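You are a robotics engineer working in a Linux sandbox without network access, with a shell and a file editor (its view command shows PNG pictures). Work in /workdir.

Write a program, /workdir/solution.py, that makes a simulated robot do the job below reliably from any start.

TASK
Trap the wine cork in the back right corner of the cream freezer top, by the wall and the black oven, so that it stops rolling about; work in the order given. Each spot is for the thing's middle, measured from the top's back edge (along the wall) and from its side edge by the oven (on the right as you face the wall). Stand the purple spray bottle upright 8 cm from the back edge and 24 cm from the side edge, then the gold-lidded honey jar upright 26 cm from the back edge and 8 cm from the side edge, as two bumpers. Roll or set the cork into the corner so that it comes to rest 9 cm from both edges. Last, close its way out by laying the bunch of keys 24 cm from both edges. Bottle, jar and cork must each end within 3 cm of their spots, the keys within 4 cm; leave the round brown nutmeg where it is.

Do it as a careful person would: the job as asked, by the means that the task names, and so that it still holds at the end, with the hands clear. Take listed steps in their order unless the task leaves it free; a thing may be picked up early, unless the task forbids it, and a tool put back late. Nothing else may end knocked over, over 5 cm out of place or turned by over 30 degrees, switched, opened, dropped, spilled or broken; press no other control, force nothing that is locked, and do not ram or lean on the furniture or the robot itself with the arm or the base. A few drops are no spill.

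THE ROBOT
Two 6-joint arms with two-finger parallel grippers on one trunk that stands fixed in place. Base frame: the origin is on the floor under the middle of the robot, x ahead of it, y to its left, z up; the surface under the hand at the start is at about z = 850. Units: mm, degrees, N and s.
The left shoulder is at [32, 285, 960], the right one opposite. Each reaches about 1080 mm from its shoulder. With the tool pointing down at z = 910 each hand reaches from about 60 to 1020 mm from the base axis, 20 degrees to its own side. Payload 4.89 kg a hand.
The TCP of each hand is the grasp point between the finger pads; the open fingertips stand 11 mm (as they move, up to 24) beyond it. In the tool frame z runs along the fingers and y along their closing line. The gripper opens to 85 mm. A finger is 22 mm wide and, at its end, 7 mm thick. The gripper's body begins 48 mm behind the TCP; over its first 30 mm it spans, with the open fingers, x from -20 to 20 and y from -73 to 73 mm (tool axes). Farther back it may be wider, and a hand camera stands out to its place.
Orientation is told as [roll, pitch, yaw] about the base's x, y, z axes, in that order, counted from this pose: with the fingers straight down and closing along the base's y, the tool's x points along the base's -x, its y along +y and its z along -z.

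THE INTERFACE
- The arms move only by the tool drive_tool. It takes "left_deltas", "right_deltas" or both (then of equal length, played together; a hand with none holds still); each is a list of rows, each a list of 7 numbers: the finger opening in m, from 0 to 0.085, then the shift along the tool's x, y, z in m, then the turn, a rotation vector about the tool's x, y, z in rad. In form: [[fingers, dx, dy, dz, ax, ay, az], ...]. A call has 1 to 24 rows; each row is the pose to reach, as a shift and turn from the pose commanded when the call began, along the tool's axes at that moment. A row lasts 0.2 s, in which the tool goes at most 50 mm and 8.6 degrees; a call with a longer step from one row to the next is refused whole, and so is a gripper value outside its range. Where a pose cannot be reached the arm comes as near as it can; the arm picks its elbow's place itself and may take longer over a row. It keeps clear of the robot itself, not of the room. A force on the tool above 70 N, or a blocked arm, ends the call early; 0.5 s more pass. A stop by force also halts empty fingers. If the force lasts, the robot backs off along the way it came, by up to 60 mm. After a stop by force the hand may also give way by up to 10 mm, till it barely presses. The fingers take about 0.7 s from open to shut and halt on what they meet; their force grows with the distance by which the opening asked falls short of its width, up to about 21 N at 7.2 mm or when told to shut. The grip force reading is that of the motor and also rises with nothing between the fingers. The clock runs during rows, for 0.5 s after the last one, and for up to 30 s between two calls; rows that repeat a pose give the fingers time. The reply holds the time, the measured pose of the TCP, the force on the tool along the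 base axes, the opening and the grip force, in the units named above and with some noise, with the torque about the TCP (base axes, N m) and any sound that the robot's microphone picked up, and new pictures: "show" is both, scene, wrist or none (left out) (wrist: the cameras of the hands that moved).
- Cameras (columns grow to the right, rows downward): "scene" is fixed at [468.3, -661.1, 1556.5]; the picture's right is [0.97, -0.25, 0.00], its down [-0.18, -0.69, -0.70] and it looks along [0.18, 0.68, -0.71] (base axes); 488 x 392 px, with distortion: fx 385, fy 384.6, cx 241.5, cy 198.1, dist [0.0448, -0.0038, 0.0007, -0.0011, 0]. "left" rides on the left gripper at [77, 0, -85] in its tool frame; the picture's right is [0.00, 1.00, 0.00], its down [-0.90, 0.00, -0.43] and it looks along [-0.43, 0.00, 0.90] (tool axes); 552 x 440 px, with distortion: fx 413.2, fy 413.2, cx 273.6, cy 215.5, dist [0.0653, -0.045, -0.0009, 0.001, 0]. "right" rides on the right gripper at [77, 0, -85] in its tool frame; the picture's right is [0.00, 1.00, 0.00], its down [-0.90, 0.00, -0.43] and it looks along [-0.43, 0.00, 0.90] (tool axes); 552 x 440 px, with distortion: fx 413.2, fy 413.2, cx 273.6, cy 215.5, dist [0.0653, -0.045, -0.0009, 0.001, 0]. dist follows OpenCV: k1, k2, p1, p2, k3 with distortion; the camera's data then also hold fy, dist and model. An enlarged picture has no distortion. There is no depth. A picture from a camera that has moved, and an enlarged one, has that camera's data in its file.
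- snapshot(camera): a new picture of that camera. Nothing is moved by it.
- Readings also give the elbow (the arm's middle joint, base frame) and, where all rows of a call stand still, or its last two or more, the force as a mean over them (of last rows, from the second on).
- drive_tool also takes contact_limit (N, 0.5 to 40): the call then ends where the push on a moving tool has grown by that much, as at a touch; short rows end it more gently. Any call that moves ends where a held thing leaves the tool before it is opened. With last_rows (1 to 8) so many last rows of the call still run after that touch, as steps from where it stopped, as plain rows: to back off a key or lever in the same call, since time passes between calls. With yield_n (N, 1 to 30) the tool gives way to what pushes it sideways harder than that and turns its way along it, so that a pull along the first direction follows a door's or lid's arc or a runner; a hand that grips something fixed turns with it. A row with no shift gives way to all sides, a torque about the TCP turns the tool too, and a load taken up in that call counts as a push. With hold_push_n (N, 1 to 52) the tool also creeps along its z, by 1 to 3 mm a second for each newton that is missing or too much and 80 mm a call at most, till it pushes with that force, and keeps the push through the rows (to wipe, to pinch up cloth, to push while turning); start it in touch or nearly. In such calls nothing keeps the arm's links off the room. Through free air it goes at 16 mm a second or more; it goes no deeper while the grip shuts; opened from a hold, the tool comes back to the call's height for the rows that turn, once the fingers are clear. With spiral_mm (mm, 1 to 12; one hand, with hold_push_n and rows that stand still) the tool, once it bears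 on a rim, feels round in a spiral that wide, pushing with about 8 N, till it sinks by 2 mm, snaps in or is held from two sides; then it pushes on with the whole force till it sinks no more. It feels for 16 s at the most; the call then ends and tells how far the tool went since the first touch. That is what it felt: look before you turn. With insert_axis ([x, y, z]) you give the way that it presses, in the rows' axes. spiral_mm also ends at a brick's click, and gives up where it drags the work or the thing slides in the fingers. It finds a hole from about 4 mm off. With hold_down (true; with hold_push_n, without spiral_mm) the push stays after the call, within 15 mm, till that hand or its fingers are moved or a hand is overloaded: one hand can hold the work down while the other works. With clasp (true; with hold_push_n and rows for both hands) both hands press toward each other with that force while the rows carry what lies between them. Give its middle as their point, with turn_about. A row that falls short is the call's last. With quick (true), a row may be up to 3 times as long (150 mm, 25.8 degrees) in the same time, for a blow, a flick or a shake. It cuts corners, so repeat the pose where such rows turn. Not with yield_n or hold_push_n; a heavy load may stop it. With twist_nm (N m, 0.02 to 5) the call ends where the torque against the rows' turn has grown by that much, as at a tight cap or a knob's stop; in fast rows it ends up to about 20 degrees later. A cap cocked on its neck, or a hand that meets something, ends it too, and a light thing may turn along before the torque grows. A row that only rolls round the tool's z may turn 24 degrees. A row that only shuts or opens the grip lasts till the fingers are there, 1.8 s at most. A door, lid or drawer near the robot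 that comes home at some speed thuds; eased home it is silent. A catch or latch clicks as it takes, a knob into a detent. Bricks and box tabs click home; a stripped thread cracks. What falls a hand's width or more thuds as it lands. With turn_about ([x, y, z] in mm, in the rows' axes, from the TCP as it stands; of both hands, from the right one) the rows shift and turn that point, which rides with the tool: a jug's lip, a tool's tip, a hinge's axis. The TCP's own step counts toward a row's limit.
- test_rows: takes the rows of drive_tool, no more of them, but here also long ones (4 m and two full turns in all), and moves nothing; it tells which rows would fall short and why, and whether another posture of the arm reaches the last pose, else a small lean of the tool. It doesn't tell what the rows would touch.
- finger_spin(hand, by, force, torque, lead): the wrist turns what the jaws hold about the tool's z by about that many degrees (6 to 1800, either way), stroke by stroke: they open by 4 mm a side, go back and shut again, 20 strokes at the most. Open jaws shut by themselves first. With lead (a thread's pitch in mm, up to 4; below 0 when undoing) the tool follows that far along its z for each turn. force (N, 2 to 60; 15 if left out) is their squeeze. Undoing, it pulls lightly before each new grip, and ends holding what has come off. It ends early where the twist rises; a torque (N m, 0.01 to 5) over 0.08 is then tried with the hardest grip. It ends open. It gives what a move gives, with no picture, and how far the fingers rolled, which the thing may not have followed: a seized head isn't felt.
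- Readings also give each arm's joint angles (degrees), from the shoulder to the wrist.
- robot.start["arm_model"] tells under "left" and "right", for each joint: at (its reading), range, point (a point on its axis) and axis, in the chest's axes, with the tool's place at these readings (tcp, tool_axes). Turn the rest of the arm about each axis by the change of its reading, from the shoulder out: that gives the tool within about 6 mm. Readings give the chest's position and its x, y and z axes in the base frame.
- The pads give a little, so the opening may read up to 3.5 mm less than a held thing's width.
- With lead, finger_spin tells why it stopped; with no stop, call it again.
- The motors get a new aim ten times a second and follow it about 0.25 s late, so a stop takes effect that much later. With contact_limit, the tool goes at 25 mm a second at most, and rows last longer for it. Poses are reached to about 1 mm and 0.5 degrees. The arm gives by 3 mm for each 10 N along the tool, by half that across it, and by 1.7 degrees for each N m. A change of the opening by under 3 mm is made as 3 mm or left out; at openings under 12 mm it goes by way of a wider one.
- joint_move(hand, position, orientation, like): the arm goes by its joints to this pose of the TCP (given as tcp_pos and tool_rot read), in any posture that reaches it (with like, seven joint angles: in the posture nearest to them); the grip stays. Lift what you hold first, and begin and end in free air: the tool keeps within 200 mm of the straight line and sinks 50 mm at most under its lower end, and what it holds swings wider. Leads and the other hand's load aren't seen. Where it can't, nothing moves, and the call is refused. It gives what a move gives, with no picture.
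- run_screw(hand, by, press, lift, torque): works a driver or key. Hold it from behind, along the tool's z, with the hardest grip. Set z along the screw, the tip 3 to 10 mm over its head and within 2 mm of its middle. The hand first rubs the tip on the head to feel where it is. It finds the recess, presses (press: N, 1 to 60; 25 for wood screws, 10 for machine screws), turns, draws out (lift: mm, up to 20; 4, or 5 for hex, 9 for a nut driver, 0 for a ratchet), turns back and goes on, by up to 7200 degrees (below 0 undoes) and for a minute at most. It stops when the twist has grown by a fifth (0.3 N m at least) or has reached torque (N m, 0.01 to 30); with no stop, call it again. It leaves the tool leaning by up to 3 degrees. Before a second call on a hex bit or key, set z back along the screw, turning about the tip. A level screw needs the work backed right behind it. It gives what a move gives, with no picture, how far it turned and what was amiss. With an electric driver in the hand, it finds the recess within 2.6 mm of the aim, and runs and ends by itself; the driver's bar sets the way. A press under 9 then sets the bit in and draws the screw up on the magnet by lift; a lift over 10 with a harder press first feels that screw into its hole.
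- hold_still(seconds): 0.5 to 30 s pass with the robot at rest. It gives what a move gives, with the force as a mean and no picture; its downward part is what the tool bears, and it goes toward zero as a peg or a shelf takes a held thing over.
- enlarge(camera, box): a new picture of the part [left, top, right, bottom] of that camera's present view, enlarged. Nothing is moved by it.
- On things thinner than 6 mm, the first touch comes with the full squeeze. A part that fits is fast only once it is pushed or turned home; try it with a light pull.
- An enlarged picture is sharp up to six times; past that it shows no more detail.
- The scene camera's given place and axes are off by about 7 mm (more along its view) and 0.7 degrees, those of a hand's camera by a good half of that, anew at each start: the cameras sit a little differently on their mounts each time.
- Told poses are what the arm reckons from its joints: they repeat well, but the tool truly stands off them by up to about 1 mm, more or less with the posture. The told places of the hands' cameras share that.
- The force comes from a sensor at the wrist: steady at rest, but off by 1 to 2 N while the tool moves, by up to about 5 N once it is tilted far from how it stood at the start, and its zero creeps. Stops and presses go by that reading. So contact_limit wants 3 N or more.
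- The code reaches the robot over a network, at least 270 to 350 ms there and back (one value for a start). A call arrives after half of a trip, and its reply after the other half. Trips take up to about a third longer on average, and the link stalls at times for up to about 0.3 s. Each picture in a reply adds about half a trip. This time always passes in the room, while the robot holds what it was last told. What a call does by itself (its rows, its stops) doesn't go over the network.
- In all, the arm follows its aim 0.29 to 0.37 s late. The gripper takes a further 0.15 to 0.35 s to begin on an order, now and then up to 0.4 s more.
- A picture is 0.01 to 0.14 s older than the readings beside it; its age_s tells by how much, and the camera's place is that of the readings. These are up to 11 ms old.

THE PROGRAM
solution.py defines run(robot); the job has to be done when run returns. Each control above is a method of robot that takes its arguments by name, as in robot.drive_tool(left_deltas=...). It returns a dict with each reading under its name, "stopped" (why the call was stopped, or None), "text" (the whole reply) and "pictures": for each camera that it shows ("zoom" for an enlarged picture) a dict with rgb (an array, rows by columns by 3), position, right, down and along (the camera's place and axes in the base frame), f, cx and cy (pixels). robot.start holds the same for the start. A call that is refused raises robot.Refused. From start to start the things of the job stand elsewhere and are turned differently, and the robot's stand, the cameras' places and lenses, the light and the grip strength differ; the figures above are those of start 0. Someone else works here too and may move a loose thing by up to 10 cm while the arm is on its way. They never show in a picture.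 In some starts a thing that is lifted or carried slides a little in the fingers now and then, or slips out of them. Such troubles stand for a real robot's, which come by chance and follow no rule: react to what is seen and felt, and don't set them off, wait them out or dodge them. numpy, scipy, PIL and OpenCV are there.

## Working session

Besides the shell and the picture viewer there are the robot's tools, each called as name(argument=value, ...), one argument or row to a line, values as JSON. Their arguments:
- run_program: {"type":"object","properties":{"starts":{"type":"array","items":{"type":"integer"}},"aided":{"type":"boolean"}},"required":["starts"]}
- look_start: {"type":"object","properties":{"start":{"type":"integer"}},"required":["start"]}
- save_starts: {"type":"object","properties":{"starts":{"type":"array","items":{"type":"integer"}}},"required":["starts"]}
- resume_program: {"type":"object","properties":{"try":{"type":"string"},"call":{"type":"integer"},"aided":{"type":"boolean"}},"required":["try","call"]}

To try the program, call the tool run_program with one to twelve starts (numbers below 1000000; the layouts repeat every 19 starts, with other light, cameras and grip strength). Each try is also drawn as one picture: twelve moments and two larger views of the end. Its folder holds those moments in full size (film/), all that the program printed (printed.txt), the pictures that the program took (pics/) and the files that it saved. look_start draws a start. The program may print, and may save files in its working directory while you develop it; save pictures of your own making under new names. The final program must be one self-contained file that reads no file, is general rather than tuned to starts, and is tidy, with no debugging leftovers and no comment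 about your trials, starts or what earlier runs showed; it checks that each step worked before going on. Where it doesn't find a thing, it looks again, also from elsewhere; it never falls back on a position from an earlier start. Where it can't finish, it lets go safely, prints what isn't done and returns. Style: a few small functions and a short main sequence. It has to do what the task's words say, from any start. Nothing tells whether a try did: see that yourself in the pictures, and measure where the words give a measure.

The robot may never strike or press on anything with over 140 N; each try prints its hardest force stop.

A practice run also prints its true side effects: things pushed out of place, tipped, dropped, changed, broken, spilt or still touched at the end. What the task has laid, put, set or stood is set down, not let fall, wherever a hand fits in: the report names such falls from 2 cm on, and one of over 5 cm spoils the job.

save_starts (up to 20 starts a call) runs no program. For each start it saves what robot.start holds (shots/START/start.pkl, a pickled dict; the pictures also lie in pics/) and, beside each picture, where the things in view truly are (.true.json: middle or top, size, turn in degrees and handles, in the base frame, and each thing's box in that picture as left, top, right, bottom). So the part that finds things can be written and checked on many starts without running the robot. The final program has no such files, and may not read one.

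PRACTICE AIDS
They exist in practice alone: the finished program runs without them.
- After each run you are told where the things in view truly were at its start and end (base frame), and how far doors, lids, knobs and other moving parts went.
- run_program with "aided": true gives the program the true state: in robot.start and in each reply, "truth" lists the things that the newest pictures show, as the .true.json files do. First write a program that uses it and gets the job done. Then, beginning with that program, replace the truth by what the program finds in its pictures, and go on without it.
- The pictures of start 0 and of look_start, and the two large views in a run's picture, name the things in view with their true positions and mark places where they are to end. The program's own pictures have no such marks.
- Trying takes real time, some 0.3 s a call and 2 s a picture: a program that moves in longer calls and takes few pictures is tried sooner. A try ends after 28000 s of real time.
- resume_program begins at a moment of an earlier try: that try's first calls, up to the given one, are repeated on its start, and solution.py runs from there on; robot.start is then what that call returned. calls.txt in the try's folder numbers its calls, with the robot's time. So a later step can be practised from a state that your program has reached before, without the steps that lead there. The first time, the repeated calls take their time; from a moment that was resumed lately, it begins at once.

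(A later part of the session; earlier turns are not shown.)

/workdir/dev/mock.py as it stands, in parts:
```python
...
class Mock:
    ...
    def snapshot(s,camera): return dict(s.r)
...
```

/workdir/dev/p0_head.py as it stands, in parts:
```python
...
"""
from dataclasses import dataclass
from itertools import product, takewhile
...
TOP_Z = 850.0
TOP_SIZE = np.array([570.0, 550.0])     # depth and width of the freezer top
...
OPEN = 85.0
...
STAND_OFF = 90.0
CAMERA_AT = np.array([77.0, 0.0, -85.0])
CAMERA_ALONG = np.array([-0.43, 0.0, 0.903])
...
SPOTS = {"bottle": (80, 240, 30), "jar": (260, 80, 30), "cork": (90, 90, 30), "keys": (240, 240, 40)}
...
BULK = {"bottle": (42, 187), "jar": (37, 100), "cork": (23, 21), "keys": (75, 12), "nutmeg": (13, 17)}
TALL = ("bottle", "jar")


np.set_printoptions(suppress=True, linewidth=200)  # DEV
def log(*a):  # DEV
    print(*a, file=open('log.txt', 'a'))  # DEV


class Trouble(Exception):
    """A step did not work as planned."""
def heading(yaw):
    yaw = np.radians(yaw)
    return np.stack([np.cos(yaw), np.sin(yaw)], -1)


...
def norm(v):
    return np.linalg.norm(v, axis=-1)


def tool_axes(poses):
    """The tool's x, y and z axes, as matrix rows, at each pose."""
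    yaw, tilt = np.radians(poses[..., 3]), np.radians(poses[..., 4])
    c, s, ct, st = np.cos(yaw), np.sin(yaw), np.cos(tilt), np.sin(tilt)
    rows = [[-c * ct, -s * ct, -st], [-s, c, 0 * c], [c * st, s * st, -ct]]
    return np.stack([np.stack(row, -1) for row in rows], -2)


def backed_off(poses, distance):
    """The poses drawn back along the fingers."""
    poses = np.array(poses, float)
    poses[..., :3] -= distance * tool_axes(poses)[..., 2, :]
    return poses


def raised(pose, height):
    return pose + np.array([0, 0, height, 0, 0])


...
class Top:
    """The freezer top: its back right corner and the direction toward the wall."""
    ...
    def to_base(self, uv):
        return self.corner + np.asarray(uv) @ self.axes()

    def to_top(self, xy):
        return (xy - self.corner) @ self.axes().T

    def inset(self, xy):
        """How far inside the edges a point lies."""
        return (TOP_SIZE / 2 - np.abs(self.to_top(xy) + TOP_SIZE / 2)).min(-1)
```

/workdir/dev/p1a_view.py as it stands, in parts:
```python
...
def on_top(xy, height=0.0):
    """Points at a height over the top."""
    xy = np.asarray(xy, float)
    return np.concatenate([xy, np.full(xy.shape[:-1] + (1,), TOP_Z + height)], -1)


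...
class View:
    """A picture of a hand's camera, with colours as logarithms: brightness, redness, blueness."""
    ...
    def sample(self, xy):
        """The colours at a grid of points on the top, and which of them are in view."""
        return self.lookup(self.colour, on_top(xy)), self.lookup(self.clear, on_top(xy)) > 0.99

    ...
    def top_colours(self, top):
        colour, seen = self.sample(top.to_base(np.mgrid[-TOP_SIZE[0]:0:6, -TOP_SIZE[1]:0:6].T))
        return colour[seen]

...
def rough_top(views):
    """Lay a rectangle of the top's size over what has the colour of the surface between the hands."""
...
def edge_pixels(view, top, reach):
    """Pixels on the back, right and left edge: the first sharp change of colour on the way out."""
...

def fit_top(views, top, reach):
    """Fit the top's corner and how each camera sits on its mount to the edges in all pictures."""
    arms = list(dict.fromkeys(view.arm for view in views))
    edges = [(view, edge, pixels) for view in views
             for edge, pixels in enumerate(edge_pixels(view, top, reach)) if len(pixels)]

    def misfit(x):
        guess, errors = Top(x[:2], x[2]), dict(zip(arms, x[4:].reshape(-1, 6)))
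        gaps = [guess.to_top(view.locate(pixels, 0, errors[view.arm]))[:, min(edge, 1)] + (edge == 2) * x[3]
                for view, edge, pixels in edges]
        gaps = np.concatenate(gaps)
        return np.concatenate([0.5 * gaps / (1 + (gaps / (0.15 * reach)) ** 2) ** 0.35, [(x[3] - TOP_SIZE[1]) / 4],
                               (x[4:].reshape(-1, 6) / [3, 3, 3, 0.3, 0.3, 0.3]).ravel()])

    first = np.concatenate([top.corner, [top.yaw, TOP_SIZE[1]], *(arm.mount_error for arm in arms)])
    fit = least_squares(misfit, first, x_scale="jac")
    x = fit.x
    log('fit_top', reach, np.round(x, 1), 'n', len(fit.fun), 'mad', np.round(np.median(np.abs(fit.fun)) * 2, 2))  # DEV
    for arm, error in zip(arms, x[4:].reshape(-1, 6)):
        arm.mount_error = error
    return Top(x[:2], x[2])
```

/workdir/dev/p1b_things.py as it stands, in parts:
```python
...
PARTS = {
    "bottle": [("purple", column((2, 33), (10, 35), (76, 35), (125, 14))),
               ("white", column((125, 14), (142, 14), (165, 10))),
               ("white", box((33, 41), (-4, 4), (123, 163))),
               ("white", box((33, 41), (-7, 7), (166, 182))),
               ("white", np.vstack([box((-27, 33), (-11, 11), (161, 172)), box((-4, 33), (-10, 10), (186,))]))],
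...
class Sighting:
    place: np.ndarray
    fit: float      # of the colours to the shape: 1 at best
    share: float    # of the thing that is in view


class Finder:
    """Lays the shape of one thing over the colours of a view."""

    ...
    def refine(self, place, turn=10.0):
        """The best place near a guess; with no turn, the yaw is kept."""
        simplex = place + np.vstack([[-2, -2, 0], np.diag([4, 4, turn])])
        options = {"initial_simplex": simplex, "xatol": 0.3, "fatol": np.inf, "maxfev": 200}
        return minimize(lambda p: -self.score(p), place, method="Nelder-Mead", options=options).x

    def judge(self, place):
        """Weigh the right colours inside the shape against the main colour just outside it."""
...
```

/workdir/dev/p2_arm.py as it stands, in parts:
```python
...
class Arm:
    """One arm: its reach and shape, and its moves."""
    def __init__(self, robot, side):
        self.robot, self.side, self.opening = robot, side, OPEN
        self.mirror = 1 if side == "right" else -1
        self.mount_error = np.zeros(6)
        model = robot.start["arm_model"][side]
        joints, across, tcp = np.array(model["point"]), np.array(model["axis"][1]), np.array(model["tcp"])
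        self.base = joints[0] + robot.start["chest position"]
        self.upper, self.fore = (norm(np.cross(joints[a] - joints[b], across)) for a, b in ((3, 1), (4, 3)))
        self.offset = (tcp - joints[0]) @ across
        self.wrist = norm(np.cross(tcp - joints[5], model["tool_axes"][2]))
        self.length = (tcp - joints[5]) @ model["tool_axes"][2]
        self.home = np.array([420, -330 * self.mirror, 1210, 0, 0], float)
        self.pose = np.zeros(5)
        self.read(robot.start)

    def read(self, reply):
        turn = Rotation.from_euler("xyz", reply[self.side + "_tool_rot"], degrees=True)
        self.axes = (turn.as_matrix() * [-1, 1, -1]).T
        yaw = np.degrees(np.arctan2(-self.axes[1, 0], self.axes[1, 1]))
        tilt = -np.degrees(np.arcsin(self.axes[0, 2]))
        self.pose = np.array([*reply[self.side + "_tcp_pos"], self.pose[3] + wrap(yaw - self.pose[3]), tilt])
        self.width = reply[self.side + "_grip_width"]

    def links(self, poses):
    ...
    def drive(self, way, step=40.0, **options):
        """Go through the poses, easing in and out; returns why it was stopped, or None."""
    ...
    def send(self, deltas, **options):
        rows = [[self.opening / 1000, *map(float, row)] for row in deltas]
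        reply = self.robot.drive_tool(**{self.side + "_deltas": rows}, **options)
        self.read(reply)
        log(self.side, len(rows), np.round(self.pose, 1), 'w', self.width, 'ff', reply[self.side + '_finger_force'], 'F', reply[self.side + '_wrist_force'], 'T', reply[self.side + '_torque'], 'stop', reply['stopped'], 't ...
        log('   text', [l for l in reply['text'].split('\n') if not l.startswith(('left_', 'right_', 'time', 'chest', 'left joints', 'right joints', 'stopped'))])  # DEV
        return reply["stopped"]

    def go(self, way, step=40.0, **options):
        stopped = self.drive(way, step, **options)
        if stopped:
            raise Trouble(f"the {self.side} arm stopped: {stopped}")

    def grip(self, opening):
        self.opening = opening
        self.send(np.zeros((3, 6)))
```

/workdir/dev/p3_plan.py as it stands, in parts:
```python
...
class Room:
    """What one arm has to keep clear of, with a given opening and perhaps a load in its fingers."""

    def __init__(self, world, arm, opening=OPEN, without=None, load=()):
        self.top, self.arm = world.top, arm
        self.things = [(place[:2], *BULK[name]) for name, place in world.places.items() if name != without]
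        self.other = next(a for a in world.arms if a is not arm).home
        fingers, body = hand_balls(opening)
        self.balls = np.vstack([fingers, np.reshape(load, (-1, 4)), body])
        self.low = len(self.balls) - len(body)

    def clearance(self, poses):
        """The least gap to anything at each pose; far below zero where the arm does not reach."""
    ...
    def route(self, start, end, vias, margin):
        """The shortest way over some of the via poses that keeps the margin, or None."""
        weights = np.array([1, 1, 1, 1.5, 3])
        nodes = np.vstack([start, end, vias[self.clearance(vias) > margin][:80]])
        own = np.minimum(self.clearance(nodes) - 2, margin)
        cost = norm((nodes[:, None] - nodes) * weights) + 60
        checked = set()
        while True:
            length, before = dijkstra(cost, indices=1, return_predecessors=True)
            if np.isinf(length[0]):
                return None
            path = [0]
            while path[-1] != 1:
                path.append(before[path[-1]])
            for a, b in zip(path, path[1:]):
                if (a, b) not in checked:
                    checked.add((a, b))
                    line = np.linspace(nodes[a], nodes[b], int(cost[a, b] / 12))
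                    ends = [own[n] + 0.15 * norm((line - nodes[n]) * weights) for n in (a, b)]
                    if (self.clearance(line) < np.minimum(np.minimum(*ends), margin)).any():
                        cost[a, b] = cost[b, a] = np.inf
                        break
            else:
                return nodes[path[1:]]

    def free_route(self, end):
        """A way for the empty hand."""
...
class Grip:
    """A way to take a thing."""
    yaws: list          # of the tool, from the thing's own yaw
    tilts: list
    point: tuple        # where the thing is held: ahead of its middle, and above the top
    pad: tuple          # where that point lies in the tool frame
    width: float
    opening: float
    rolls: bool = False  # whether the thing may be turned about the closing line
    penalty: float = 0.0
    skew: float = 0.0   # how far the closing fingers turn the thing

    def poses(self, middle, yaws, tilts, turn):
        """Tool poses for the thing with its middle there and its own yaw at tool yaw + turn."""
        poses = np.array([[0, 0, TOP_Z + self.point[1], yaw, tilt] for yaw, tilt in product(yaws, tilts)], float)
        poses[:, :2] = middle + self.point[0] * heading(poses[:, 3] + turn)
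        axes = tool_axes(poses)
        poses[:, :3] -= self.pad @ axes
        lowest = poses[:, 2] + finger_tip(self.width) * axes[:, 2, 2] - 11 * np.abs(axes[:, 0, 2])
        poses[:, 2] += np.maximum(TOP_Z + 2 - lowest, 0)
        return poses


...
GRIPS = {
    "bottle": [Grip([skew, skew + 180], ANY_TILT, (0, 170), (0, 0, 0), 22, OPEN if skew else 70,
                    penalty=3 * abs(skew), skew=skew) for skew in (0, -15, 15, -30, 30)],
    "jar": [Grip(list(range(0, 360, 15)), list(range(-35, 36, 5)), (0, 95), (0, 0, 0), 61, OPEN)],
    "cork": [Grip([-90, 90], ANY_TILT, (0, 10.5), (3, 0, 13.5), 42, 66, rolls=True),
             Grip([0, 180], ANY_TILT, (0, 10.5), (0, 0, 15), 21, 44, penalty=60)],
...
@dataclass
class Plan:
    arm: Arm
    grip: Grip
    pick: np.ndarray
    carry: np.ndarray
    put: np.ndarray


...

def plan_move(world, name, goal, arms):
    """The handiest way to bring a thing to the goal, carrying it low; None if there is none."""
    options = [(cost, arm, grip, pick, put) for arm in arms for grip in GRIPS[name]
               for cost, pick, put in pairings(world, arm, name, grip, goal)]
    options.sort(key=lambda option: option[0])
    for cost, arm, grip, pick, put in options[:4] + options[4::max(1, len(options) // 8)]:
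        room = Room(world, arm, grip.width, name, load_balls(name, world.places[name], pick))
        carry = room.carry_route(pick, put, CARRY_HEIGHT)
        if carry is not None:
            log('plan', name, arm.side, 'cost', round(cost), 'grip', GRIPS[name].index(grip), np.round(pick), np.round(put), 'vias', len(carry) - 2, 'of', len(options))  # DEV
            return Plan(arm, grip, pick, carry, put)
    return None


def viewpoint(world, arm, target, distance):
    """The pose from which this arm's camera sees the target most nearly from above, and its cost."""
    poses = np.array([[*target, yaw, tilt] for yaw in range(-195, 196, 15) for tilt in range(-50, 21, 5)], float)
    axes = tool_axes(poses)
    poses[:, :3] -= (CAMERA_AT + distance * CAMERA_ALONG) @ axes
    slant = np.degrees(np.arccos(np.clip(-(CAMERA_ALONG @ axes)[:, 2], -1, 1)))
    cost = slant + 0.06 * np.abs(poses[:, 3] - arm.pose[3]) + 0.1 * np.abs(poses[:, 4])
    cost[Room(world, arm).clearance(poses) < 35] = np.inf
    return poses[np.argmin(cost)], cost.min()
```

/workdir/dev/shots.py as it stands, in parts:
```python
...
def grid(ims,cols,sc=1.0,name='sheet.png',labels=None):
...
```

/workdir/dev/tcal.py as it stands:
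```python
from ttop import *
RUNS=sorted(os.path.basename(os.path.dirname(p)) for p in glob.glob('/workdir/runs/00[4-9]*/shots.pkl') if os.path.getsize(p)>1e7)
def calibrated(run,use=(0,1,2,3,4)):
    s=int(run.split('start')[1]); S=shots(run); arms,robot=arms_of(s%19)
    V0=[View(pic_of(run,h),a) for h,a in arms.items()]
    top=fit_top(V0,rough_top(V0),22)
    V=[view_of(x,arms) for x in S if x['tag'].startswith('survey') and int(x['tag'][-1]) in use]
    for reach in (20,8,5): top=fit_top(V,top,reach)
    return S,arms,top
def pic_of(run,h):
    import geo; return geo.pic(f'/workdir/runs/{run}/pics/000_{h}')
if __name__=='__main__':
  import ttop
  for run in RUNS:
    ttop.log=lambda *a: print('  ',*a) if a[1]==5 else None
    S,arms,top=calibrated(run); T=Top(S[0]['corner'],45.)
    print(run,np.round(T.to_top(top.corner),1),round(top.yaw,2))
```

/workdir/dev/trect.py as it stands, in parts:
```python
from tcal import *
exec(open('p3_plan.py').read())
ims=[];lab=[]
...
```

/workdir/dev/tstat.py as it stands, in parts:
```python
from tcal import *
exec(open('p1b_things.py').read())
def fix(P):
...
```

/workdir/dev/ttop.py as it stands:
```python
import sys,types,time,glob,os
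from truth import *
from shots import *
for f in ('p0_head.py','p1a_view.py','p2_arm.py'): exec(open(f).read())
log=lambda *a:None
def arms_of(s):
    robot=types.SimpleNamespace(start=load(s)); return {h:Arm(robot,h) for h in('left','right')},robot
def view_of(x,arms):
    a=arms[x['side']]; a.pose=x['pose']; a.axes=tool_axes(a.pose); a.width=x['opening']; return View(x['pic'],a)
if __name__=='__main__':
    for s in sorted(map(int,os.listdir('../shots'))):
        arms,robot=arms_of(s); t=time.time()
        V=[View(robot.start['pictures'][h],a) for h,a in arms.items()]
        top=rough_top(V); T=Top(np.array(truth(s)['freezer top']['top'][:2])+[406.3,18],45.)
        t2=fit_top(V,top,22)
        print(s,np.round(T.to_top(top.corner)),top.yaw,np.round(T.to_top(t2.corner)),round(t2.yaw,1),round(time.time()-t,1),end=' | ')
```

```bash
cd /workdir/runs; grep -v "^   text" 005_start5/log.txt | cut -c1-210 | sed -n '14,80p'; grep "^   text" 005_start*/log.txt | cut -d: -f2- | sed 's/[0-9.-]\+/N/g' | sort | uniq -c | sort -rn | cut -c1-400 | head -12
```

```text
right 16 [ 635.1  -95.8 1229.6  -90.3  -10. ] w 85.2 ff 0.0 F [0.0, -0.1, -0.2] T [0.0, 0.0, 0.02] stop None t 51.9
right 16 [ 638.4  -46.3 1197.     8.3   -2.9] w 85.2 ff 0.0 F [0.5, -0.6, -0.8] T [0.07, 0.09, -0.01] stop None t 56.6
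right 15 [ 662.8  -23.5 1219.6   99.6  -10.3] w 85.2 ff 0.1 F [-0.1, -0.4, -0.3] T [0.01, 0.0, 0.01] stop None t 60.7
right 13 [ 645.4  -35.2 1199.9  165.3  -15.4] w 85.2 ff 0.0 F [-0.2, -0.4, 1.0] T [0.05, 0.04, 0.03] stop None t 64.9
right 13 [ 722.2  -55.9 1149.9   87.5   -7.7] w 85.2 ff 0.0 F [0.0, -0.6, 0.2] T [0.07, 0.01, 0.02] stop None t 69.1
right 13 [ 799.6  -76.2 1099.4   10.2   -0.1] w 85.2 ff 0.1 F [0.4, -1.2, -0.2] T [0.13, 0.07, 0.01] stop None t 72.7
right 15 [ 418.7 -329.1 1209.8    0.     0. ] w 85.2 ff 0.0 F [0.5, -1.0, -0.4] T [0.13, 0.08, 0.0] stop None t 77.3
plan bottle right cost 181 grip 3 [ 973.  -15. 1020.   53.   40.] [ 912.   92. 1020.   45.   40.] vias 0 of 32
right 23 [ 936.2  -54.  1150.9 -134.9  -35. ] w 85.2 ff 0.0 F [0.1, -0.8, 0.5] T [0.07, 0.05, 0.07] stop None t 83.1
plan bottle right cost 181 grip 3 [ 973.  -15. 1020.   53.   40.] [ 912.   92. 1020.   45.   40.] vias 0 of 32
right 16 [ 819.3 -148.9 1051.2  -40.9    1.9] w 85.2 ff 0.0 F [0.4, -0.9, -0.1] T [0.11, 0.06, 0.0] stop None t 88.0
right 16 [ 938.1  -62.8 1089.8   53.    40.2] w 85.2 ff 0.0 F [-0.1, 0.3, 0.0] T [-0.02, 0.0, -0.02] stop None t 92.2
right 6 [ 959.2  -32.9 1046.4   53.    40.2] w 85.2 ff 0.0 F [0.7, -0.6, 0.1] T [0.07, 0.08, 0.09] stop None t 95.0
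right 7 [ 972.6  -16.3 1020.    53.    39.8] w 85.2 ff 0.1 F [0.1, -0.2, 0.8] T [-0.02, 0.06, 0.03] stop None t 97.9
right 3 [ 972.4  -16.6 1020.8   53.1   39.9] w 22.0 ff 22.8 F [-0.4, -0.6, 3.4] T [0.02, 0.02, -0.02] stop None t 100.6
right 3 [ 972.8  -14.6 1046.6   53.    40. ] w 22.0 ff 23.4 F [-0.1, 0.0, -2.5] T [0.0, 0.0, -0.02] stop None t 102.2
   moved bottle [973. -15.  83.] -> [974. -12.  53.] 0 [855.0, 1041.0]
right 10 [ 912.7   91.9 1048.9   44.8   39.8] w 22.0 ff 22.0 F [0.0, 0.0, -2.0] T [-0.01, 0.06, 0.01] stop None t 105.9
   moved bottle [974. -12.  53.] -> [914.  94.  45.] 0 [857.0, 1043.0]
right 13 [ 911.8   91.9 1041.5   44.9   39.8] w 22.0 ff 23.0 F [0.1, -0.2, -0.8] T [-0.05, 0.08, 0.02] stop stopped in row 6 (right hand): the force on the tool changed by as much as was asked; the commanded po
right 3 [ 912.    92.1 1041.3   44.9   39.9] w 85.2 ff 0.1 F [0.4, -0.2, 0.7] T [0.0, 0.1, 0.04] stop None t 111.5
right 8 [ 871.2   51.  1110.7   44.9   39.9] w 85.2 ff 0.1 F [-0.3, -0.1, 0.0] T [0.03, 0.0, -0.02] stop None t 114.1
right 16 [ 763.1   -0.9 1073.3  -45.6   -5.2] w 85.2 ff 0.0 F [0.6, -0.4, -0.2] T [0.04, 0.09, 0.03] stop None t 118.3
right 15 [ 876.2   57.7 1149.8 -135.   -35. ] w 85.2 ff 0.0 F [-0.3, -0.3, 0.4] T [0.02, -0.02, -0.01] stop None t 122.3
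RESULT bottle [ -78. -241.]
plan jar right cost 11 grip 0 [ 585. -112.  945.    0.    5.] [ 898. -148.  945.   -5.    5.] vias 0 of 1318
right 13 [ 563.  -135.2 1071.2 -135.2  -25. ] w 85.2 ff 0.0 F [0.7, -0.8, 0.8] T [0.09, 0.15, 0.1] stop None t 126.5
plan jar right cost 11 grip 0 [ 585. -112.  945.    0.    5.] [ 898. -148.  945.   -5.    5.] vias 0 of 1318
right 23 [ 576.6 -111.3 1034.3    0.3    4.9] w 85.2 ff 0.1 F [0.3, -1.2, 0.6] T [0.17, 0.05, 0.03] stop None t 132.8
right 6 [ 581.5 -112.1  980.    -0.3    4.9] w 85.2 ff 0.1 F [0.3, -0.6, -0.2] T [0.07, 0.04, 0.02] stop None t 135.6
   moved jar [ 585. -112.    0.] -> [ 650. -113.    0.] 0 [850.0, 950.0]
TROUBLE jar moved late
plan jar right cost 11 grip 0 [ 650. -113.  945.    0.    5.] [ 898. -148.  945.   -5.    5.] vias 0 of 1302
right 11 [ 682.5 -112.4 1069.8    0.3  -25.1] w 85.2 ff 0.1 F [0.3, -0.8, -1.4] T [0.07, 0.11, -0.02] stop None t 139.4
plan jar right cost 11 grip 0 [ 650. -113.  945.    0.    5.] [ 898. -148.  945.   -5.    5.] vias 0 of 1302
right 8 [ 641.7 -113.7 1034.9    0.     4.9] w 85.2 ff 0.0 F [0.8, -1.1, 0.4] T [0.16, 0.12, 0.04] stop None t 142.8
right 6 [ 647.2 -112.3  979.9    0.1    5.3] w 85.2 ff 0.0 F [-0.2, -1.1, 0.2] T [0.15, -0.02, 0.04] stop None t 145.5
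right 8 [ 649.9 -112.9  945.2   -0.5    4.9] w 85.2 ff 0.0 F [0.3, -0.3, 0.4] T [0.04, 0.05, 0.04] stop None t 148.6
right 3 [ 649.9 -112.9  945.3   -0.5    4.9] w 60.0 ff 22.9 F [-0.7, -0.8, 1.4] T [-0.04, -0.04, 0.03] stop None t 150.8
right 3 [ 650.3 -113.1  973.     0.1    4.8] w 60.0 ff 22.8 F [0.2, -0.4, -5.5] T [0.05, 0.04, -0.01] stop None t 152.5
right 16 [ 898.2 -147.   973.8   -4.7    5.2] w 60.0 ff 23.1 F [0.1, -0.8, -5.3] T [0.1, 0.03, 0.02] stop None t 157.2
   moved jar [ 651. -113.    0.] -> [ 899. -147.    0.] 1 [878.0, 979.0]
right 13 [ 897.9 -148.9  945.4   -5.1    5.1] w 60.0 ff 23.4 F [0.4, -0.9, -3.8] T [0.15, 0.11, 0.02] stop stopped in row 13 (right hand): the force on the tool changed by as much as was asked; the commanded po
right 3 [ 898.1 -148.9  945.5   -5.1    5.2] w 85.2 ff 0.0 F [-0.2, -1.4, 0.4] T [0.2, -0.01, 0.03] stop None t 164.1
right 8 [ 889.7 -148.1 1034.6   -5.1    5.2] w 85.2 ff 0.1 F [-0.1, -0.4, 0.0] T [0.06, -0.02, 0.0] stop None t 166.7
right 18 [ 890.3 -178.4 1070.7 -105.2  -24.8] w 85.2 ff 0.0 F [-0.1, -0.8, 0.0] T [0.1, -0.01, 0.01] stop None t 171.4
RESULT jar [-259.  -79.]
plan cork right cost 72 grip 0 [645.  66. 874.  42.   0.] [1006.  -22.  876.   15.   35.] vias 1 of 221
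right 12 [ 634.    32.2 1062.9 -105.   -25.1] w 85.2 ff 0.0 F [0.6, -0.6, 0.8] T [0.05, 0.07, 0.05] stop None t 175.5
plan cork right cost 72 grip 0 [645.  66. 874.  42.   0.] [1006.  -22.  876.   15.   35.] vias 1 of 221
right 13 [ 639.4   50.6 1010.9  -28.2  -12.3] w 85.2 ff 0.0 F [-0.3, -1.3, 0.0] T [0.18, -0.04, -0.01] stop None t 179.9
right 12 [645.5  65.6 964.6  42.1   0.4] w 85.2 ff 0.1 F [0.9, -0.7, 0.0] T [0.09, 0.12, 0.02] stop None t 183.4
right 6 [645.5  66.1 908.6  42.   -0.4] w 66.4 ff 0.0 F [0.3, -0.9, 0.7] T [0.13, 0.05, 0.01] stop None t 186.1
right 7 [645.4  66.1 873.8  42.    0.4] w 66.4 ff 0.1 F [0.1, -1.1, -0.2] T [0.16, 0.03, 0.01] stop None t 189.0
right 3 [645.5  66.  874.   42.    0.4] w 42.0 ff 22.6 F [0.0, -0.9, -0.1] T [0.13, 0.01, 0.01] stop None t 191.2
right 3 [644.8  65.6 901.4  42.   -0.3] w 42.0 ff 22.9 F [0.2, -0.5, -0.3] T [0.07, 0.03, -0.02] stop None t 192.9
right 24 [1005.5  -22.5  904.9   14.8   35.1] w 42.0 ff 22.6 F [-0.2, -0.7, 1.1] T [0.06, 0.09, 0.06] stop None t 199.3
   moved cork [642.  64. -48.] -> [1010.  -20.  -75.] 34 [877.0, 907.0]
right 13 [1006.4  -22.3  874.    14.8   35.1] w 42.0 ff 23.2 F [-0.4, -0.1, 3.4] T [-0.06, 0.09, 0.0] stop None t 203.5
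right 3 [1006.1  -22.1  873.1   15.4   35.1] w 66.0 ff 0.1 F [-0.2, -0.1, 1.3] T [0.01, 0.11, 0.01] stop None t 206.2
   moved cork [1011.  -20.  -75.] -> [1009.  -20.  -75.] 42 [846.0, 876.0]
right 8 [956.7 -35.7 946.3  15.4  35.1] w 66.0 ff 0.1 F [0.1, -0.4, 1.0] T [0.03, 0.12, 0.04] stop None t 209.4
right 17 [ 859.  -161.6 1089.5  -51.6   10.5] w 85.2 ff 0.1 F [0.2, -0.8, 0.6] T [0.14, 0.05, 0.02] stop None t 214.0
right 17 [ 967.7  -44.2 1057.6 -150.2  -29.7] w 85.2 ff 0.0 F [0.0, -0.7, 0.9] T [0.06, 0.05, 0.04] stop None t 218.5
RESULT cork [-91. -92.]
plan keys left cost 17 grip 0 [772. 188. 876. -82.   0.] [792.   4. 876. -75.   0.] vias 1 of 56
right 13 [ 682.1 -193.9 1135.9  -71.9  -14.4] w 85.2 ff 0.0 F [0.1, -0.5, 0.0] T [0.07, 0.02, 0.01] stop None t 222.8
    442    text []
```

```bash
cd /workdir/dev; cp ../solution.py aided_solution.py; python - <<'EOF'
s=open('p0_head.py').read()
s=s.replace('''CAMERA_AT =''','''EDGE_MARGIN = 6.0                       # the top reaches about so far beyond its visible back edge
CAMERA_AT =''')
s=s.replace('''TALL = ("bottle", "jar")
''','''TALL = ("bottle", "jar")
# Poses of the right hand over the top's middle that show all its edges; the left hand mirrors them.
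SURVEY = [(-120, -40, 1290, 0, -15), (-100, -60, 1230, -90, -10), (-60, 20, 1220, 100, -10),
          (-90, 0, 1200, 165, -15), (110, -20, 1100, 10, 0)]
''')
s=s.replace('''    def inset(self, xy):''','''    def grid(self, border, step):
        """Rows of points over the top."""
        u, v = (np.linspace(border - size, -border, int((size - 2 * border) / step) + 1) for size in TOP_SIZE)
        return self.to_base(np.dstack(np.meshgrid(u, v)))

    def inset(self, xy):''')
open('p0_head.py','w').write(s)

s=open('p1a_view.py').read()
s=s.replace("self.sample(top.to_base(np.mgrid[-TOP_SIZE[0]:0:6, -TOP_SIZE[1]:0:6].T))","self.sample(top.grid(5, 6))")
a=s.index('def fit_top')
s=s[:a]+'''def fit_top(views, top, reach):
    """Fit the top's corner and how each camera sits on its mount to the edges in all pictures.

    Returns the top, and how many points agree with the less well seen of the corner's two edges.
    """
    arms = list(dict.fromkeys(view.arm for view in views))
    edges = [(view, edge, pixels) for view in views
             for edge, pixels in enumerate(edge_pixels(view, top, reach)) if len(pixels)]
    prior = np.concatenate([top.corner, [top.yaw, TOP_SIZE[1]], np.zeros(6 * len(arms))])
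    spread = [50, 50, 10, 4] + [3, 3, 3, 0.3, 0.3, 0.3] * len(arms)

    def gaps(x):
        guess, errors = Top(x[:2], x[2]), dict(zip(arms, x[4:].reshape(-1, 6)))
        return [guess.to_top(view.locate(pixels, 0, errors[view.arm]))[:, min(edge, 1)] + (edge == 2) * x[3]
                for view, edge, pixels in edges]

    def misfit(x):
        softened = [0.5 * gap / (1 + (gap / (0.15 * reach)) ** 2) ** 0.35 for gap in gaps(x)]
        return np.concatenate([*softened, (x - prior) / spread])

    x = least_squares(misfit, np.concatenate([prior[:4], *(arm.mount_error for arm in arms)]), x_scale="jac").x
    for arm, error in zip(arms, x[4:].reshape(-1, 6)):
        arm.mount_error = error
    support = np.zeros(3)
    for (_, edge, _), gap in zip(edges, gaps(x)):
        support[edge] += (np.abs(gap) < 2).sum()
    log('fit_top', reach, np.round(x, 1), 'support', support)  # DEV
    return Top(x[:2], x[2]), support[:2].min()
'''
open('p1a_view.py','w').write(s)

s=open('p1b_things.py').read()
s=s.replace('''    fit: float      # of the colours to the shape: 1 at best
    share: float    # of the thing that is in view
''','''    fit: float      # of the colours to the shape: 1 at best
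    share: float    # of the thing that is in view

    def grade(self):
        return self.fit - (1 - self.share)
''')
open('p1b_things.py','w').write(s)

s=open('p2_arm.py').read()
s=s.replace("        self.mount_error = np.zeros(6)\n","        self.mount_error, self.cream = np.zeros(6), None\n")
s=s.replace('''        self.width = reply[self.side + "_grip_width"]
''','''        self.width, self.force = reply[self.side + "_grip_width"], reply[self.side + "_wrist_force"]

    def view(self):
        reply = self.robot.snapshot(camera=self.side)  # DEV
        SHOTS.append(dict(side=self.side, opening=self.width, pose=self.pose, pic=reply['pictures'][self.side], truth=reply.get('truth'), mount=self.mount_error, cream=self.cream))  # DEV
        log('view', len(SHOTS) - 1, self.side)  # DEV
        return View(reply["pictures"][self.side], self)  # DEV
        return View(self.robot.snapshot(camera=self.side)["pictures"][self.side], self)
''')
s='\n'.join(l for l in s.split('\n') if "log('   text'" not in l)
s=s.rstrip('\n')+'''

    def weigh(self):
        """The downward force on the hand at rest."""
        self.send(np.zeros((4, 6)))
        return -self.force[2]
'''
open('p2_arm.py','w').write(s)
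s=open('p0_head.py').read()
s=s.replace("def log(*a):  # DEV","SHOTS = []  # DEV\ndef log(*a):  # DEV")
open('p0_head.py','w').write(s)

s=open('p3_plan.py').read()
s=s.replace('''        self.other = next''','''        self.things += [(self.top.to_base(-TOP_SIZE / 2), norm(TOP_SIZE) / 2, BULK[name][1])
                        for name in TALL if name not in world.places]
        self.other = next''')
s=s.replace('''"""What one arm has to keep clear of, with a given opening and perhaps a load in its fingers."""''','''"""What one arm has to keep clear of, with a given opening and perhaps a load in its fingers.

    A tall thing that has not been found is taken to stand anywhere on the top.
    """''')
s=s.replace("own = np.minimum(self.clearance(nodes) - 2, margin)","own = np.clip(self.clearance(nodes) - 2, -10, margin)")
s=s.replace("int(cost[a, b] / 12))\n","int(cost[a, b] / 12))[1:-1]\n")
s=s.replace('''class Plan:
    arm: Arm''','''class Plan:
    name: str
    arm: Arm''').replace("return Plan(arm, grip","return Plan(name, arm, grip")
s=s.replace('''    rolls: bool = False  # whether the thing may be turned about the closing line
    penalty: float = 0.0
    skew: float = 0.0   # how far the closing fingers turn the thing
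''','''    weight: float = 0.0  # in N, where it is enough to be felt
    rolls: bool = False  # whether the thing may be turned about the closing line
    penalty: float = 0.0
''')
s=s.replace("penalty=3 * abs(skew), skew=skew)","weight=3.2, penalty=3 * abs(skew))").replace("(0, 0, 0), 61, OPEN)","(0, 0, 0), 61, OPEN, weight=6.0)")
s=s.replace("def plan_move(world, name, goal, arms):","def plan_move(world, name, goal):").replace("for arm in arms for grip in GRIPS[name]","for arm in world.arms for grip in GRIPS[name]")
a=s.index('def viewpoint')
s=s[:a]+'''def free_spots(world, name):
    """Places where a thing is in nobody's way, the roomiest first."""
    spots = world.top.grid(BULK[name][0] + 30, 50).reshape(-1, 2)
    taken = [(other, place[:2]) for other, place in world.places.items()] + [(other, world.spot(other)) for other in SPOTS]
    room = np.min([norm(spots - xy) - BULK[other][0] for other, xy in taken], 0)
    return spots[np.argsort(-room)][:4]


def viewpoints(world, arm, target):
    """Poses from which this arm's camera looks at the target, with costs: the straighter down the better."""
    poses = np.array([[*target, yaw, tilt] for yaw in range(-195, 196, 15) for tilt in range(-50, 21, 5)], float)
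    for nearer in (0, 30, 60):
        distance = max(TOP_Z + 320 - target[2], 230) - nearer
        lookouts, axes = poses.copy(), tool_axes(poses)
        lookouts[:, :3] -= (CAMERA_AT + distance * CAMERA_ALONG) @ axes
        slant = np.degrees(np.arccos(np.clip(-(CAMERA_ALONG @ axes)[:, 2], -1, 1)))
        cost = slant + 0.2 * nearer + 0.02 * norm(lookouts - arm.pose) + 0.06 * np.abs(poses[:, 3] - arm.pose[3]) + 0.1 * np.abs(poses[:, 4])
        free = Room(world, arm).clearance(lookouts) > 35
        yield from ((c, arm, pose) for c, pose in zip(cost[free], lookouts[free]))
'''
open('p3_plan.py','w').write(s)
EOF
cat > p4_main.py <<'EOF'


# ---------------------------------------------------------------- keeping track

class World:
    """The arms, the top and where the things on it were last seen."""

    def __init__(self, robot):
        self.arms = [Arm(robot, "left"), Arm(robot, "right")]
        self.places = {}
        views = [View(robot.start["pictures"][arm.side], arm) for arm in self.arms]
        self.top, _ = fit_top(views, rough_top(views), 22)

    def spot(self, name):
        return self.top.to_base([EDGE_MARGIN - SPOTS[name][0], -SPOTS[name][1]])

    def off_spot(self, name):
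        """The thing's distance from its spot, as a share of what is allowed."""
        return norm(self.places[name][:2] - self.spot(name)) / SPOTS[name][2]

    def park(self, but=None):
        for arm in self.arms:
            if arm is not but and norm(arm.pose - arm.home) > 20:
                arm.go(Room(self, arm).free_route(arm.home))

    def travel(self, arm, pose):
        self.park(but=arm)
        arm.opening = OPEN
        arm.go(Room(self, arm).free_route(pose))

    def tour(self, arm, shift):
        """Views of the whole top and its edges."""
        for x, y, z, yaw, tilt in SURVEY:
            pose = np.array([x, y * arm.mirror, z, yaw * arm.mirror, tilt], float)
            pose[:2] += self.top.to_base(shift - TOP_SIZE / 2)
            poses = np.repeat([pose], 30, 0)
            poses[:, :2] = np.linspace(pose[:2], arm.home[:2], 30)
            for pose in poses[Room(self, arm).clearance(poses) > 30][:1]:
                self.travel(arm, pose)
                yield arm.view()

    def survey(self):
        """Measure the top, calibrate the cameras on it and see where everything is."""
        for arm in self.arms:
            arm.go([[*arm.pose[:2], arm.home[2], 0, 0], arm.home])
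        views = []
        for shift in ([0, 0], [60, -60], [-40, 60]):
            views += [view for arm in self.arms for view in self.tour(arm, shift)]
            for reach in (20, 8, 5):
                self.top, support = fit_top(views, self.top, reach)
            if support >= 25:
                break
        else:
            raise Trouble("the edges of the top are not to be made out")
        for arm in self.arms:
            arm.cream = np.median(np.vstack([view.top_colours(self.top) for view in views if view.arm is arm]), 0)
        self.observe(views)
        for name in PARTS:
            if name not in self.places and not self.search(name) and name in SPOTS:
                raise Trouble(f"the {name} is nowhere to be seen")

    def observe(self, views, wanted=None):
        """Note where the things are; returns whether the wanted one was seen."""
        seen = False
        for name in PARTS:
            sightings = [s for view in views for s in Finder(view, name, self.top, self.places).sightings()]
            best = max(sightings, key=Sighting.grade, default=None)
            if best: log('   ', name, np.round(best.place, 1), 'uv', np.round(self.top.to_top(best.place[:2])), 'fit %.2f share %.2f' % (best.fit, best.share))  # DEV
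            if best is None or best.grade() < 0.3:
                continue
            if name == wanted or name not in self.places:
                self.places[name], seen = best.place, seen or name == wanted
            elif best.grade() > 0.55 and norm(best.place[:2] - self.places[name][:2]) > 15:
                log('OTHER MOVED', name, np.round(self.places[name]), np.round(best.place))  # DEV
                self.places[name] = best.place
        return seen

    def look(self, name, xy, aside=None):
        """Look down on a place, perhaps from elsewhere than a given pose; returns whether the thing was seen."""
        options = [option for arm in self.arms for option in viewpoints(self, arm, on_top(xy, BULK[name][1]))
                   if aside is None or min(norm(option[2][:3] - pose[:3]) for pose in aside) > 110]
        if not options:
            return False
        _, arm, pose = min(options, key=lambda option: option[0])
        self.travel(arm, pose)
        return self.observe([arm.view()], name)

    def search(self, name):
        """Look for a thing all over the top."""
        self.places.pop(name, None)
        return any(self.look(name, xy) for xy in self.top.grid(90, 170).reshape(-1, 2))

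    def locate(self, name):
        """Get a good look at a thing from above."""
        for _ in range(4):
            if name in self.places:
                aim = self.places[name][:2]
                if self.look(name, aim) or self.look(name, aim, aside=[arm.pose for arm in self.arms]):
                    if norm(self.places[name][:2] - aim) < 30:
                        return
                    continue
            if not self.search(name):
                break
        raise Trouble(f"the {name} is not to be seen")

    def confirm(self, arm, name, leeway):
        """Check from close by that a thing is still where it was; returns the small correction."""
        finder = Finder(arm.view(), name, self.top, self.places)
        sighting = finder.judge(finder.refine(self.places[name], turn=0))
        shift = sighting.place[:2] - self.places[name][:2]
        log('    confirm', name, np.round(shift, 1), 'fit %.2f share %.2f' % (sighting.fit, sighting.share))  # DEV
        if sighting.fit < 0.3 or norm(shift) > leeway:
            raise Trouble(f"the {name} is no longer where it was")
        self.places[name] = sighting.place
        return shift


# ---------------------------------------------------------------- the job

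def next_move(world, name):
    """A move to the thing's spot; failing that, one that clears its way or brings it within better reach."""
    plan = plan_move(world, name, world.spot(name))
    if plan:
        return plan
    ends = np.array([world.spot(name), world.places[name][:2]])
    in_way = [other for other in SPOTS if other != name and other in world.places and world.off_spot(other) > 1
              and norm(ends - world.places[other][:2]).min() < BULK[name][0] + BULK[other][0] + 50]
    for thing in [*in_way, name]:
        world.locate(thing)
        plan = next(filter(None, (plan_move(world, thing, spot) for spot in free_spots(world, thing))), None)
        if plan:
            return plan
    raise Trouble(f"there is no way to move the {name}")


def reach_for(world, plan):
    """Bring the open fingers round the thing, watching that it stays where it is."""
    arm = plan.arm
    shift = world.confirm(arm, plan.name, 12)
    plan.pick[:2] += shift
    plan.carry[0, :2] += shift
    arm.opening = plan.grip.opening
    arm.go([backed_off(plan.pick, 35)], 20)
    world.confirm(arm, plan.name, 7)
    arm.go([plan.pick], 5, contact_limit=6)
    world.confirm(arm, plan.name, 7)


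def check_held(plan):
    if abs(plan.arm.width - plan.grip.width) > 6:
        raise Trouble(f"the {plan.name} is not properly in the fingers")


def carry(plan):
    """Take the thing and carry it just above the top; stop as soon as it touches anything."""
    arm = plan.arm
    empty = arm.weigh()
    arm.grip(0)
    check_held(plan)
    arm.go(plan.carry[:1], 10)
    check_held(plan)
    if plan.grip.weight and arm.weigh() - empty < plan.grip.weight / 2:
        raise Trouble(f"the {plan.name} did not come off the top")
    arm.go(plan.carry[1:], 15, contact_limit=3 if plan.grip.weight else 6)
    check_held(plan)


def set_down(world, plan):
    """Lower whatever is held until it touches the top, and note where the thing is now."""
    arm, place = plan.arm, world.places[plan.name]
    if arm.width > 8:
        arm.drive([[*arm.pose[:2], min(plan.pick[2], plan.put[2]) - 4, *arm.pose[3:]]], 2.5, contact_limit=4)
    turn = arm.pose[3] - plan.pick[3]
    xy = arm.pose[:2] + (place[:2] - plan.pick[:2]) @ heading([turn, turn + 90])
    world.places[plan.name] = np.array([*xy, place[2] + turn])


def move(world, plan):
    """Carry out a plan; whatever happens, it ends with the thing on the top and the hand drawn back."""
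    arm = plan.arm
    world.travel(arm, backed_off(plan.pick, STAND_OFF))
    try:
        reach_for(world, plan)
        carry(plan)
    finally:
        if arm.opening == 0:
            set_down(world, plan)
            arm.grip(plan.grip.opening)
        withdraw(world, plan)


def withdraw(world, plan):
    """Draw the open hand back along its fingers, or upward where there is no room for that."""
    arm = plan.arm
    lack = np.clip(STAND_OFF - (arm.pose[2] - plan.pick[2]) / np.cos(np.radians(arm.pose[4])), 0, STAND_OFF)
    if arm.width < plan.grip.opening + 3 and lack > 5: 
        room = Room(world, arm, plan.grip.opening, plan.name)
        ends = [backed_off(arm.pose, STAND_OFF), raised(arm.pose, STAND_OFF)]
        arm.go([max(ends, key=lambda end: min(room.clearance(np.linspace(arm.pose, end, 5)).min(), 0))], 20)


def bring(world, name, slack):
    """Move a thing until it is seen to be on its spot."""
    for attempt in range(10):
        try:
            world.locate(name)
            log('OFF', name, round(world.off_spot(name) * SPOTS[name][2], 1))  # DEV
            if world.off_spot(name) < min(slack + 0.05 * attempt, 0.65):
                return
            move(world, next_move(world, name))
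        except Trouble as trouble:
            print(f"Trying again: {trouble}.")
            log('TROUBLE', trouble)  # DEV
    raise Trouble(f"the {name} could not be brought to its spot")


def run(robot):
    world, done = World(robot), set()
    try:
        world.survey()
        for slack in (0.4, 0.65):   # the second round checks that everything has stayed
            for name in SPOTS:
                done.discard(name)
                bring(world, name, slack)
                done.add(name)
        world.park()
    except (Trouble, robot.Refused) as trouble:
        print(f"Stopped: {trouble}. Not done: {', '.join(name for name in SPOTS if name not in done) or 'parking'}.")
        with suppress(Trouble, robot.Refused):
            world.park()
    finally:  # DEV
        import pickle; pickle.dump((SHOTS, world.top.corner, world.top.yaw), open('views.pkl', 'wb'))  # DEV
EOF
sed -i 's/^from dataclasses import dataclass/from contextlib import suppress\nfrom dataclasses import dataclass/' p0_head.py
cat > build.sh <<'EOF'
cd /workdir/dev
cat p0_head.py p1a_view.py p1b_things.py p2_arm.py p3_plan.py p4_main.py > full.py
if [ "$1" = final ]; then grep -v '# DEV$' full.py > ../solution.py; else cp full.py ../solution.py; fi
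python -m py_compile ../solution.py && wc -l ../solution.py
EOF
sed -i 's/top=fit_top(V0,rough_top(V0),22)/top,_=fit_top(V0,rough_top(V0),22)/; s/top=fit_top(V,top,reach)/top,_=fit_top(V,top,reach)/' tcal.py
sed -i 's/t2=fit_top(V,top,22)/t2,_=fit_top(V,top,22)/; s/truth(s)\[/truth(s%19)[/' ttop.py
sh build.sh; python tcal.py; python ttop.py
```

```text
921 ../solution.py
   fit_top 5 [1060.7  -30.1   45.3  552.9   -0.6   -0.4   -6.2   -0.2    0.     0.1    2.6    0.5    6.7    0.1   -0.1   -0.3] support [ 93.  57. 219.]
004_start0 [-11.1   1.8] 45.28
   fit_top 5 [1067.5  -33.3   44.8  551.9   -0.5    1.3    0.6   -0.2    0.2   -0.     0.4   -1.     2.3   -0.4   -0.1    0.1] support [66. 66.  5.]
005_start1 [-8.5  8.8] 44.81
   fit_top 5 [1064.3  -31.5   44.9  553.2   -1.2   -0.6    1.3   -0.1    0.2   -0.1    2.2    3.     1.6   -0.    -0.1    0.1] support [ 91.  74. 115.]
005_start15 [-9.5  5.3] 44.87
   fit_top 5 [1096.2  -67.8   44.8  551.     3.2    1.3    0.5    0.4   -0.5    0.1    1.7    0.8   -0.     0.1   -0.2   -0.3] support [102.  72.  44.]
005_start2 [-13.4   3.3] 44.84
   fit_top 5 [1095.8    3.9   45.1  552.7    1.3   -2.1   -1.6   -0.1    0.1    0.1   -3.7    0.5    5.4   -0.1    0.2   -0.3] support [ 85.  74. 144.]
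005_start4 [-12.5   1.8] 45.05
   fit_top 5 [1132.1  -31.4   45.2  551.9   -1.4    1.     0.4   -0.    -0.    -0.1    1.7   -1.1   -2.8    0.4    0.1   -0.1] support [ 79.  75. 134.]
005_start5 [-11.7   2.9] 45.17
   fit_top 5 [1061.   -31.8   45.1  551.1   -2.4    1.1    1.5   -0.1    0.    -0.    -0.9   -1.2   -2.1   -0.2    0.2    0.5] support [77. 81. 59.]
005_start7 [-12.1   3.2] 45.07
0 [-10.   1.] 45.0 [-11.  -0.] 45.2 0.7 | 1 [-8. -7.] 47.5 [-6.  5.] 45.0 0.6 | 2 [-22.   4.] 45.0 [-23.   4.] 44.9 0.6 | 3 [-15.   9.] 45.0 [-6. -1.] 45.2 0.6 | 4 [-13.  -2.] 45.0 [-21.   2.] 43.7 0.7 | 5 [-16.  -6.] 45.0 [-10.  -3.] 45.4 0.6 | 6 [-31.   9.] 42.5 [-7.  2.] 45.7 0.6 | 7 [-9. -1.] 45.0 [-9.  2.] 45.1 0.7 | 8 [-11.  -1.] 45.0 [-10.  -2.] 45.3 0.7 | 9 [-15.  -1.] 45.0 [-15.   5.] 45.0 0.6 | 10 [-19.  -1.] 45.0 [-18.   1.] 45.4 0.7 | 11 [-16.  -3.] 45.0 [-19.  -2.] 45.2 0.7 | 12 [-14.  -4.] 45.0 [-17.  -1.] 44.8 0.6 | 13 [-7.  6.] 45.0 [-7.  5.] 45.1 0.6 | 14 [-15.  -2.] 45.0 [-2. -8.] 45.4 0.6 | 15 [-3.  6.] 45.0 [-7.  2.] 44.9 0.7 | 16 [-18.  -2.] 45.0 [-17.  -2.] 45.1 0.7 | 17 [-15.  -2.] 45.0 [-13.  -3.] 45.2 0.7 | 18 [-13.   2.] 45.0 [-14.  -5.] 44.9 0.6 | 100 [-18.  -7.] 45.0 [ 0. -9.] 46.1 0.8 | 101 [-14.  -4.] 45.0 [-16.  -2.] 44.8 0.6 | 102 [-15.   2.] 45.0 [-6. -1.] 46.1 0.7 | 103 [-12.   2.] 45.0 [-3.  2.] 45.5 0.6 | 104 [-15.  -5.] 45.0 [-16.  -9.] 45.4 0.8 | 105 [-22.   2.] 45.0 [-5. -4.] 45.0 0.7 | 106 [-13.  -1.] 45.0 [-7. -7.] 45.6 0.8 | 107 [-16.   4.] 45.0 [-15.  -2.] 45.3 0.6 | 108 [-12.   5.] 45.0 [-14.   4.] 45.1 0.8 | 109 [-13.  -2.] 45.0 [-14.  -3.] 45.0 0.6 | 110 [-11.  -2.] 45.0 [-7. -8.] 45.7 0.7 | 111 [-7. -1.] 45.0 [-3.  3.] 44.8 0.6 | 112 [-11.   8.] 45.0 [-14.   5.] 44.9 0.8 | 113 [-8.  3.] 45.0 [-13.  -3.] 44.7 0.7 | 114 [-13.   2.] 45.0 [-12.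   2.] 44.9 0.8 | 115 [-20.   2.] 45.0 [-24.   2.] 44.6 0.7 | 116 [-16.  -3.] 45.0 [-19.  -2.] 44.6 0.8 | 117 [-2. -8.] 47.5 [-7.  2.] 45.5 0.7 | 118 [-17.   3.] 45.0 [-12.  -3.] 45.0 0.8 | 119 [-22.  -9.] 45.0 [-2. -3.] 45.4 0.6 | 120 [-14.  -2.] 45.0 [-14.   6.] 44.7 0.7 | 121 [-3.  3.] 45.0 [-2. -2.] 45.1 0.6 | 122 [-12.   2.] 45.0 [-10.  -0.] 45.3 0.8 | 123 [-12.  -1.] 45.0 [-11.  -2.] 45.3 0.6 | 124 [-23.   3.] 45.0 [-18.  -1.] 45.2 0.8 | 125 [ -9. -19.] 47.5 [-14.  -8.] 45.4 0.6 | 126 [-9.  4.] 45.0 [-13.  -0.] 45.0 0.7 | 127 [-2. -3.] 45.0 [-2. -9.] 45.3 0.7 | 128 [-16.  -4.] 45.0 [-10.  -6.] 45.9 0.8 | 129 [-11.   1.] 45.0 [-11.   1.] 45.4 0.7 | 130 [-7. -2.] 45.0 [-9.  3.] 45.3 0.8 | 131 [-18.   2.] 45.0 [-16.   1.] 44.6 0.7 | 132 [-5.  0.] 45.0 [-8. -5.] 45.2 0.7 | 133 [-8. -2.] 45.0 [-9. -2.] 45.0 0.7 | 134 [-12.   1.] 45.0 [-13.   1.] 44.8 0.7 | 135 [-15. -13.] 45.0 [-15.  -0.] 45.1 0.6 | 136 [-11.   4.] 45.0 [-14.  -1.] 45.0 0.7 | 137 [-4. -1.] 45.0 [-4. -2.] 45.4 0.6 | 138 [-2. -3.] 45.0 [-3.  1.] 45.1 0.7 | 139 [-17.  -2.] 45.0 [-8. -2.] 45.3 0.6 | 
```

```bash
cd /workdir/dev; python - <<'EOF'
s=open('p4_main.py').read()
a=s.index('def move(world, plan):'); b=s.index('def bring')
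s=s[:a]+'''def let_go(world, plan):
    """Open the hand and draw it back along its fingers, or upward where there is no room for that."""
    arm = plan.arm
    arm.grip(plan.grip.opening)
    back = backed_off(arm.pose, STAND_OFF)
    free = Room(world, arm, arm.opening, plan.name).clearance(np.linspace(arm.pose, back, 5)).min() > -3
    arm.go([back if free else raised(arm.pose, 50)], 20)


def move(world, plan):
    """Carry out a plan; whatever happens, it ends with the thing on the top and the hand drawn back."""
    stand_off = backed_off(plan.pick, STAND_OFF)
    world.travel(plan.arm, stand_off)
    try:
        reach_for(world, plan)
    except Trouble:
        plan.arm.go([stand_off], 20)
        raise
    try:
        carry(plan)
    finally:
        set_down(world, plan)
        let_go(world, plan)


'''+s[b:]
s=s.replace('''        except Trouble as trouble:
            print(f"Trying again''','''        except Trouble as trouble:
            if name not in world.places:
                raise
            print(f"Trying again''')
open('p4_main.py','w').write(s)
EOF
cat > tedge.py <<'EOF'
from tcal import *
S,arms,top=calibrated(sys.argv[1]); ims=[]
for x in S:
    if x['tag'].startswith('survey'):
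        v=view_of(x,arms); im=x['pic']['rgb'].copy()
        for e,c in zip(edge_pixels(v,top,5),[(255,0,0),(0,255,0),(0,0,255)]):
            for p in e: cv2.circle(im,tuple(np.int32(p.round())),2,c,-1)
        ims.append(im)
grid(ims,4,0.85)
EOF
python tedge.py 005_start1
```

```text
(no output)
```

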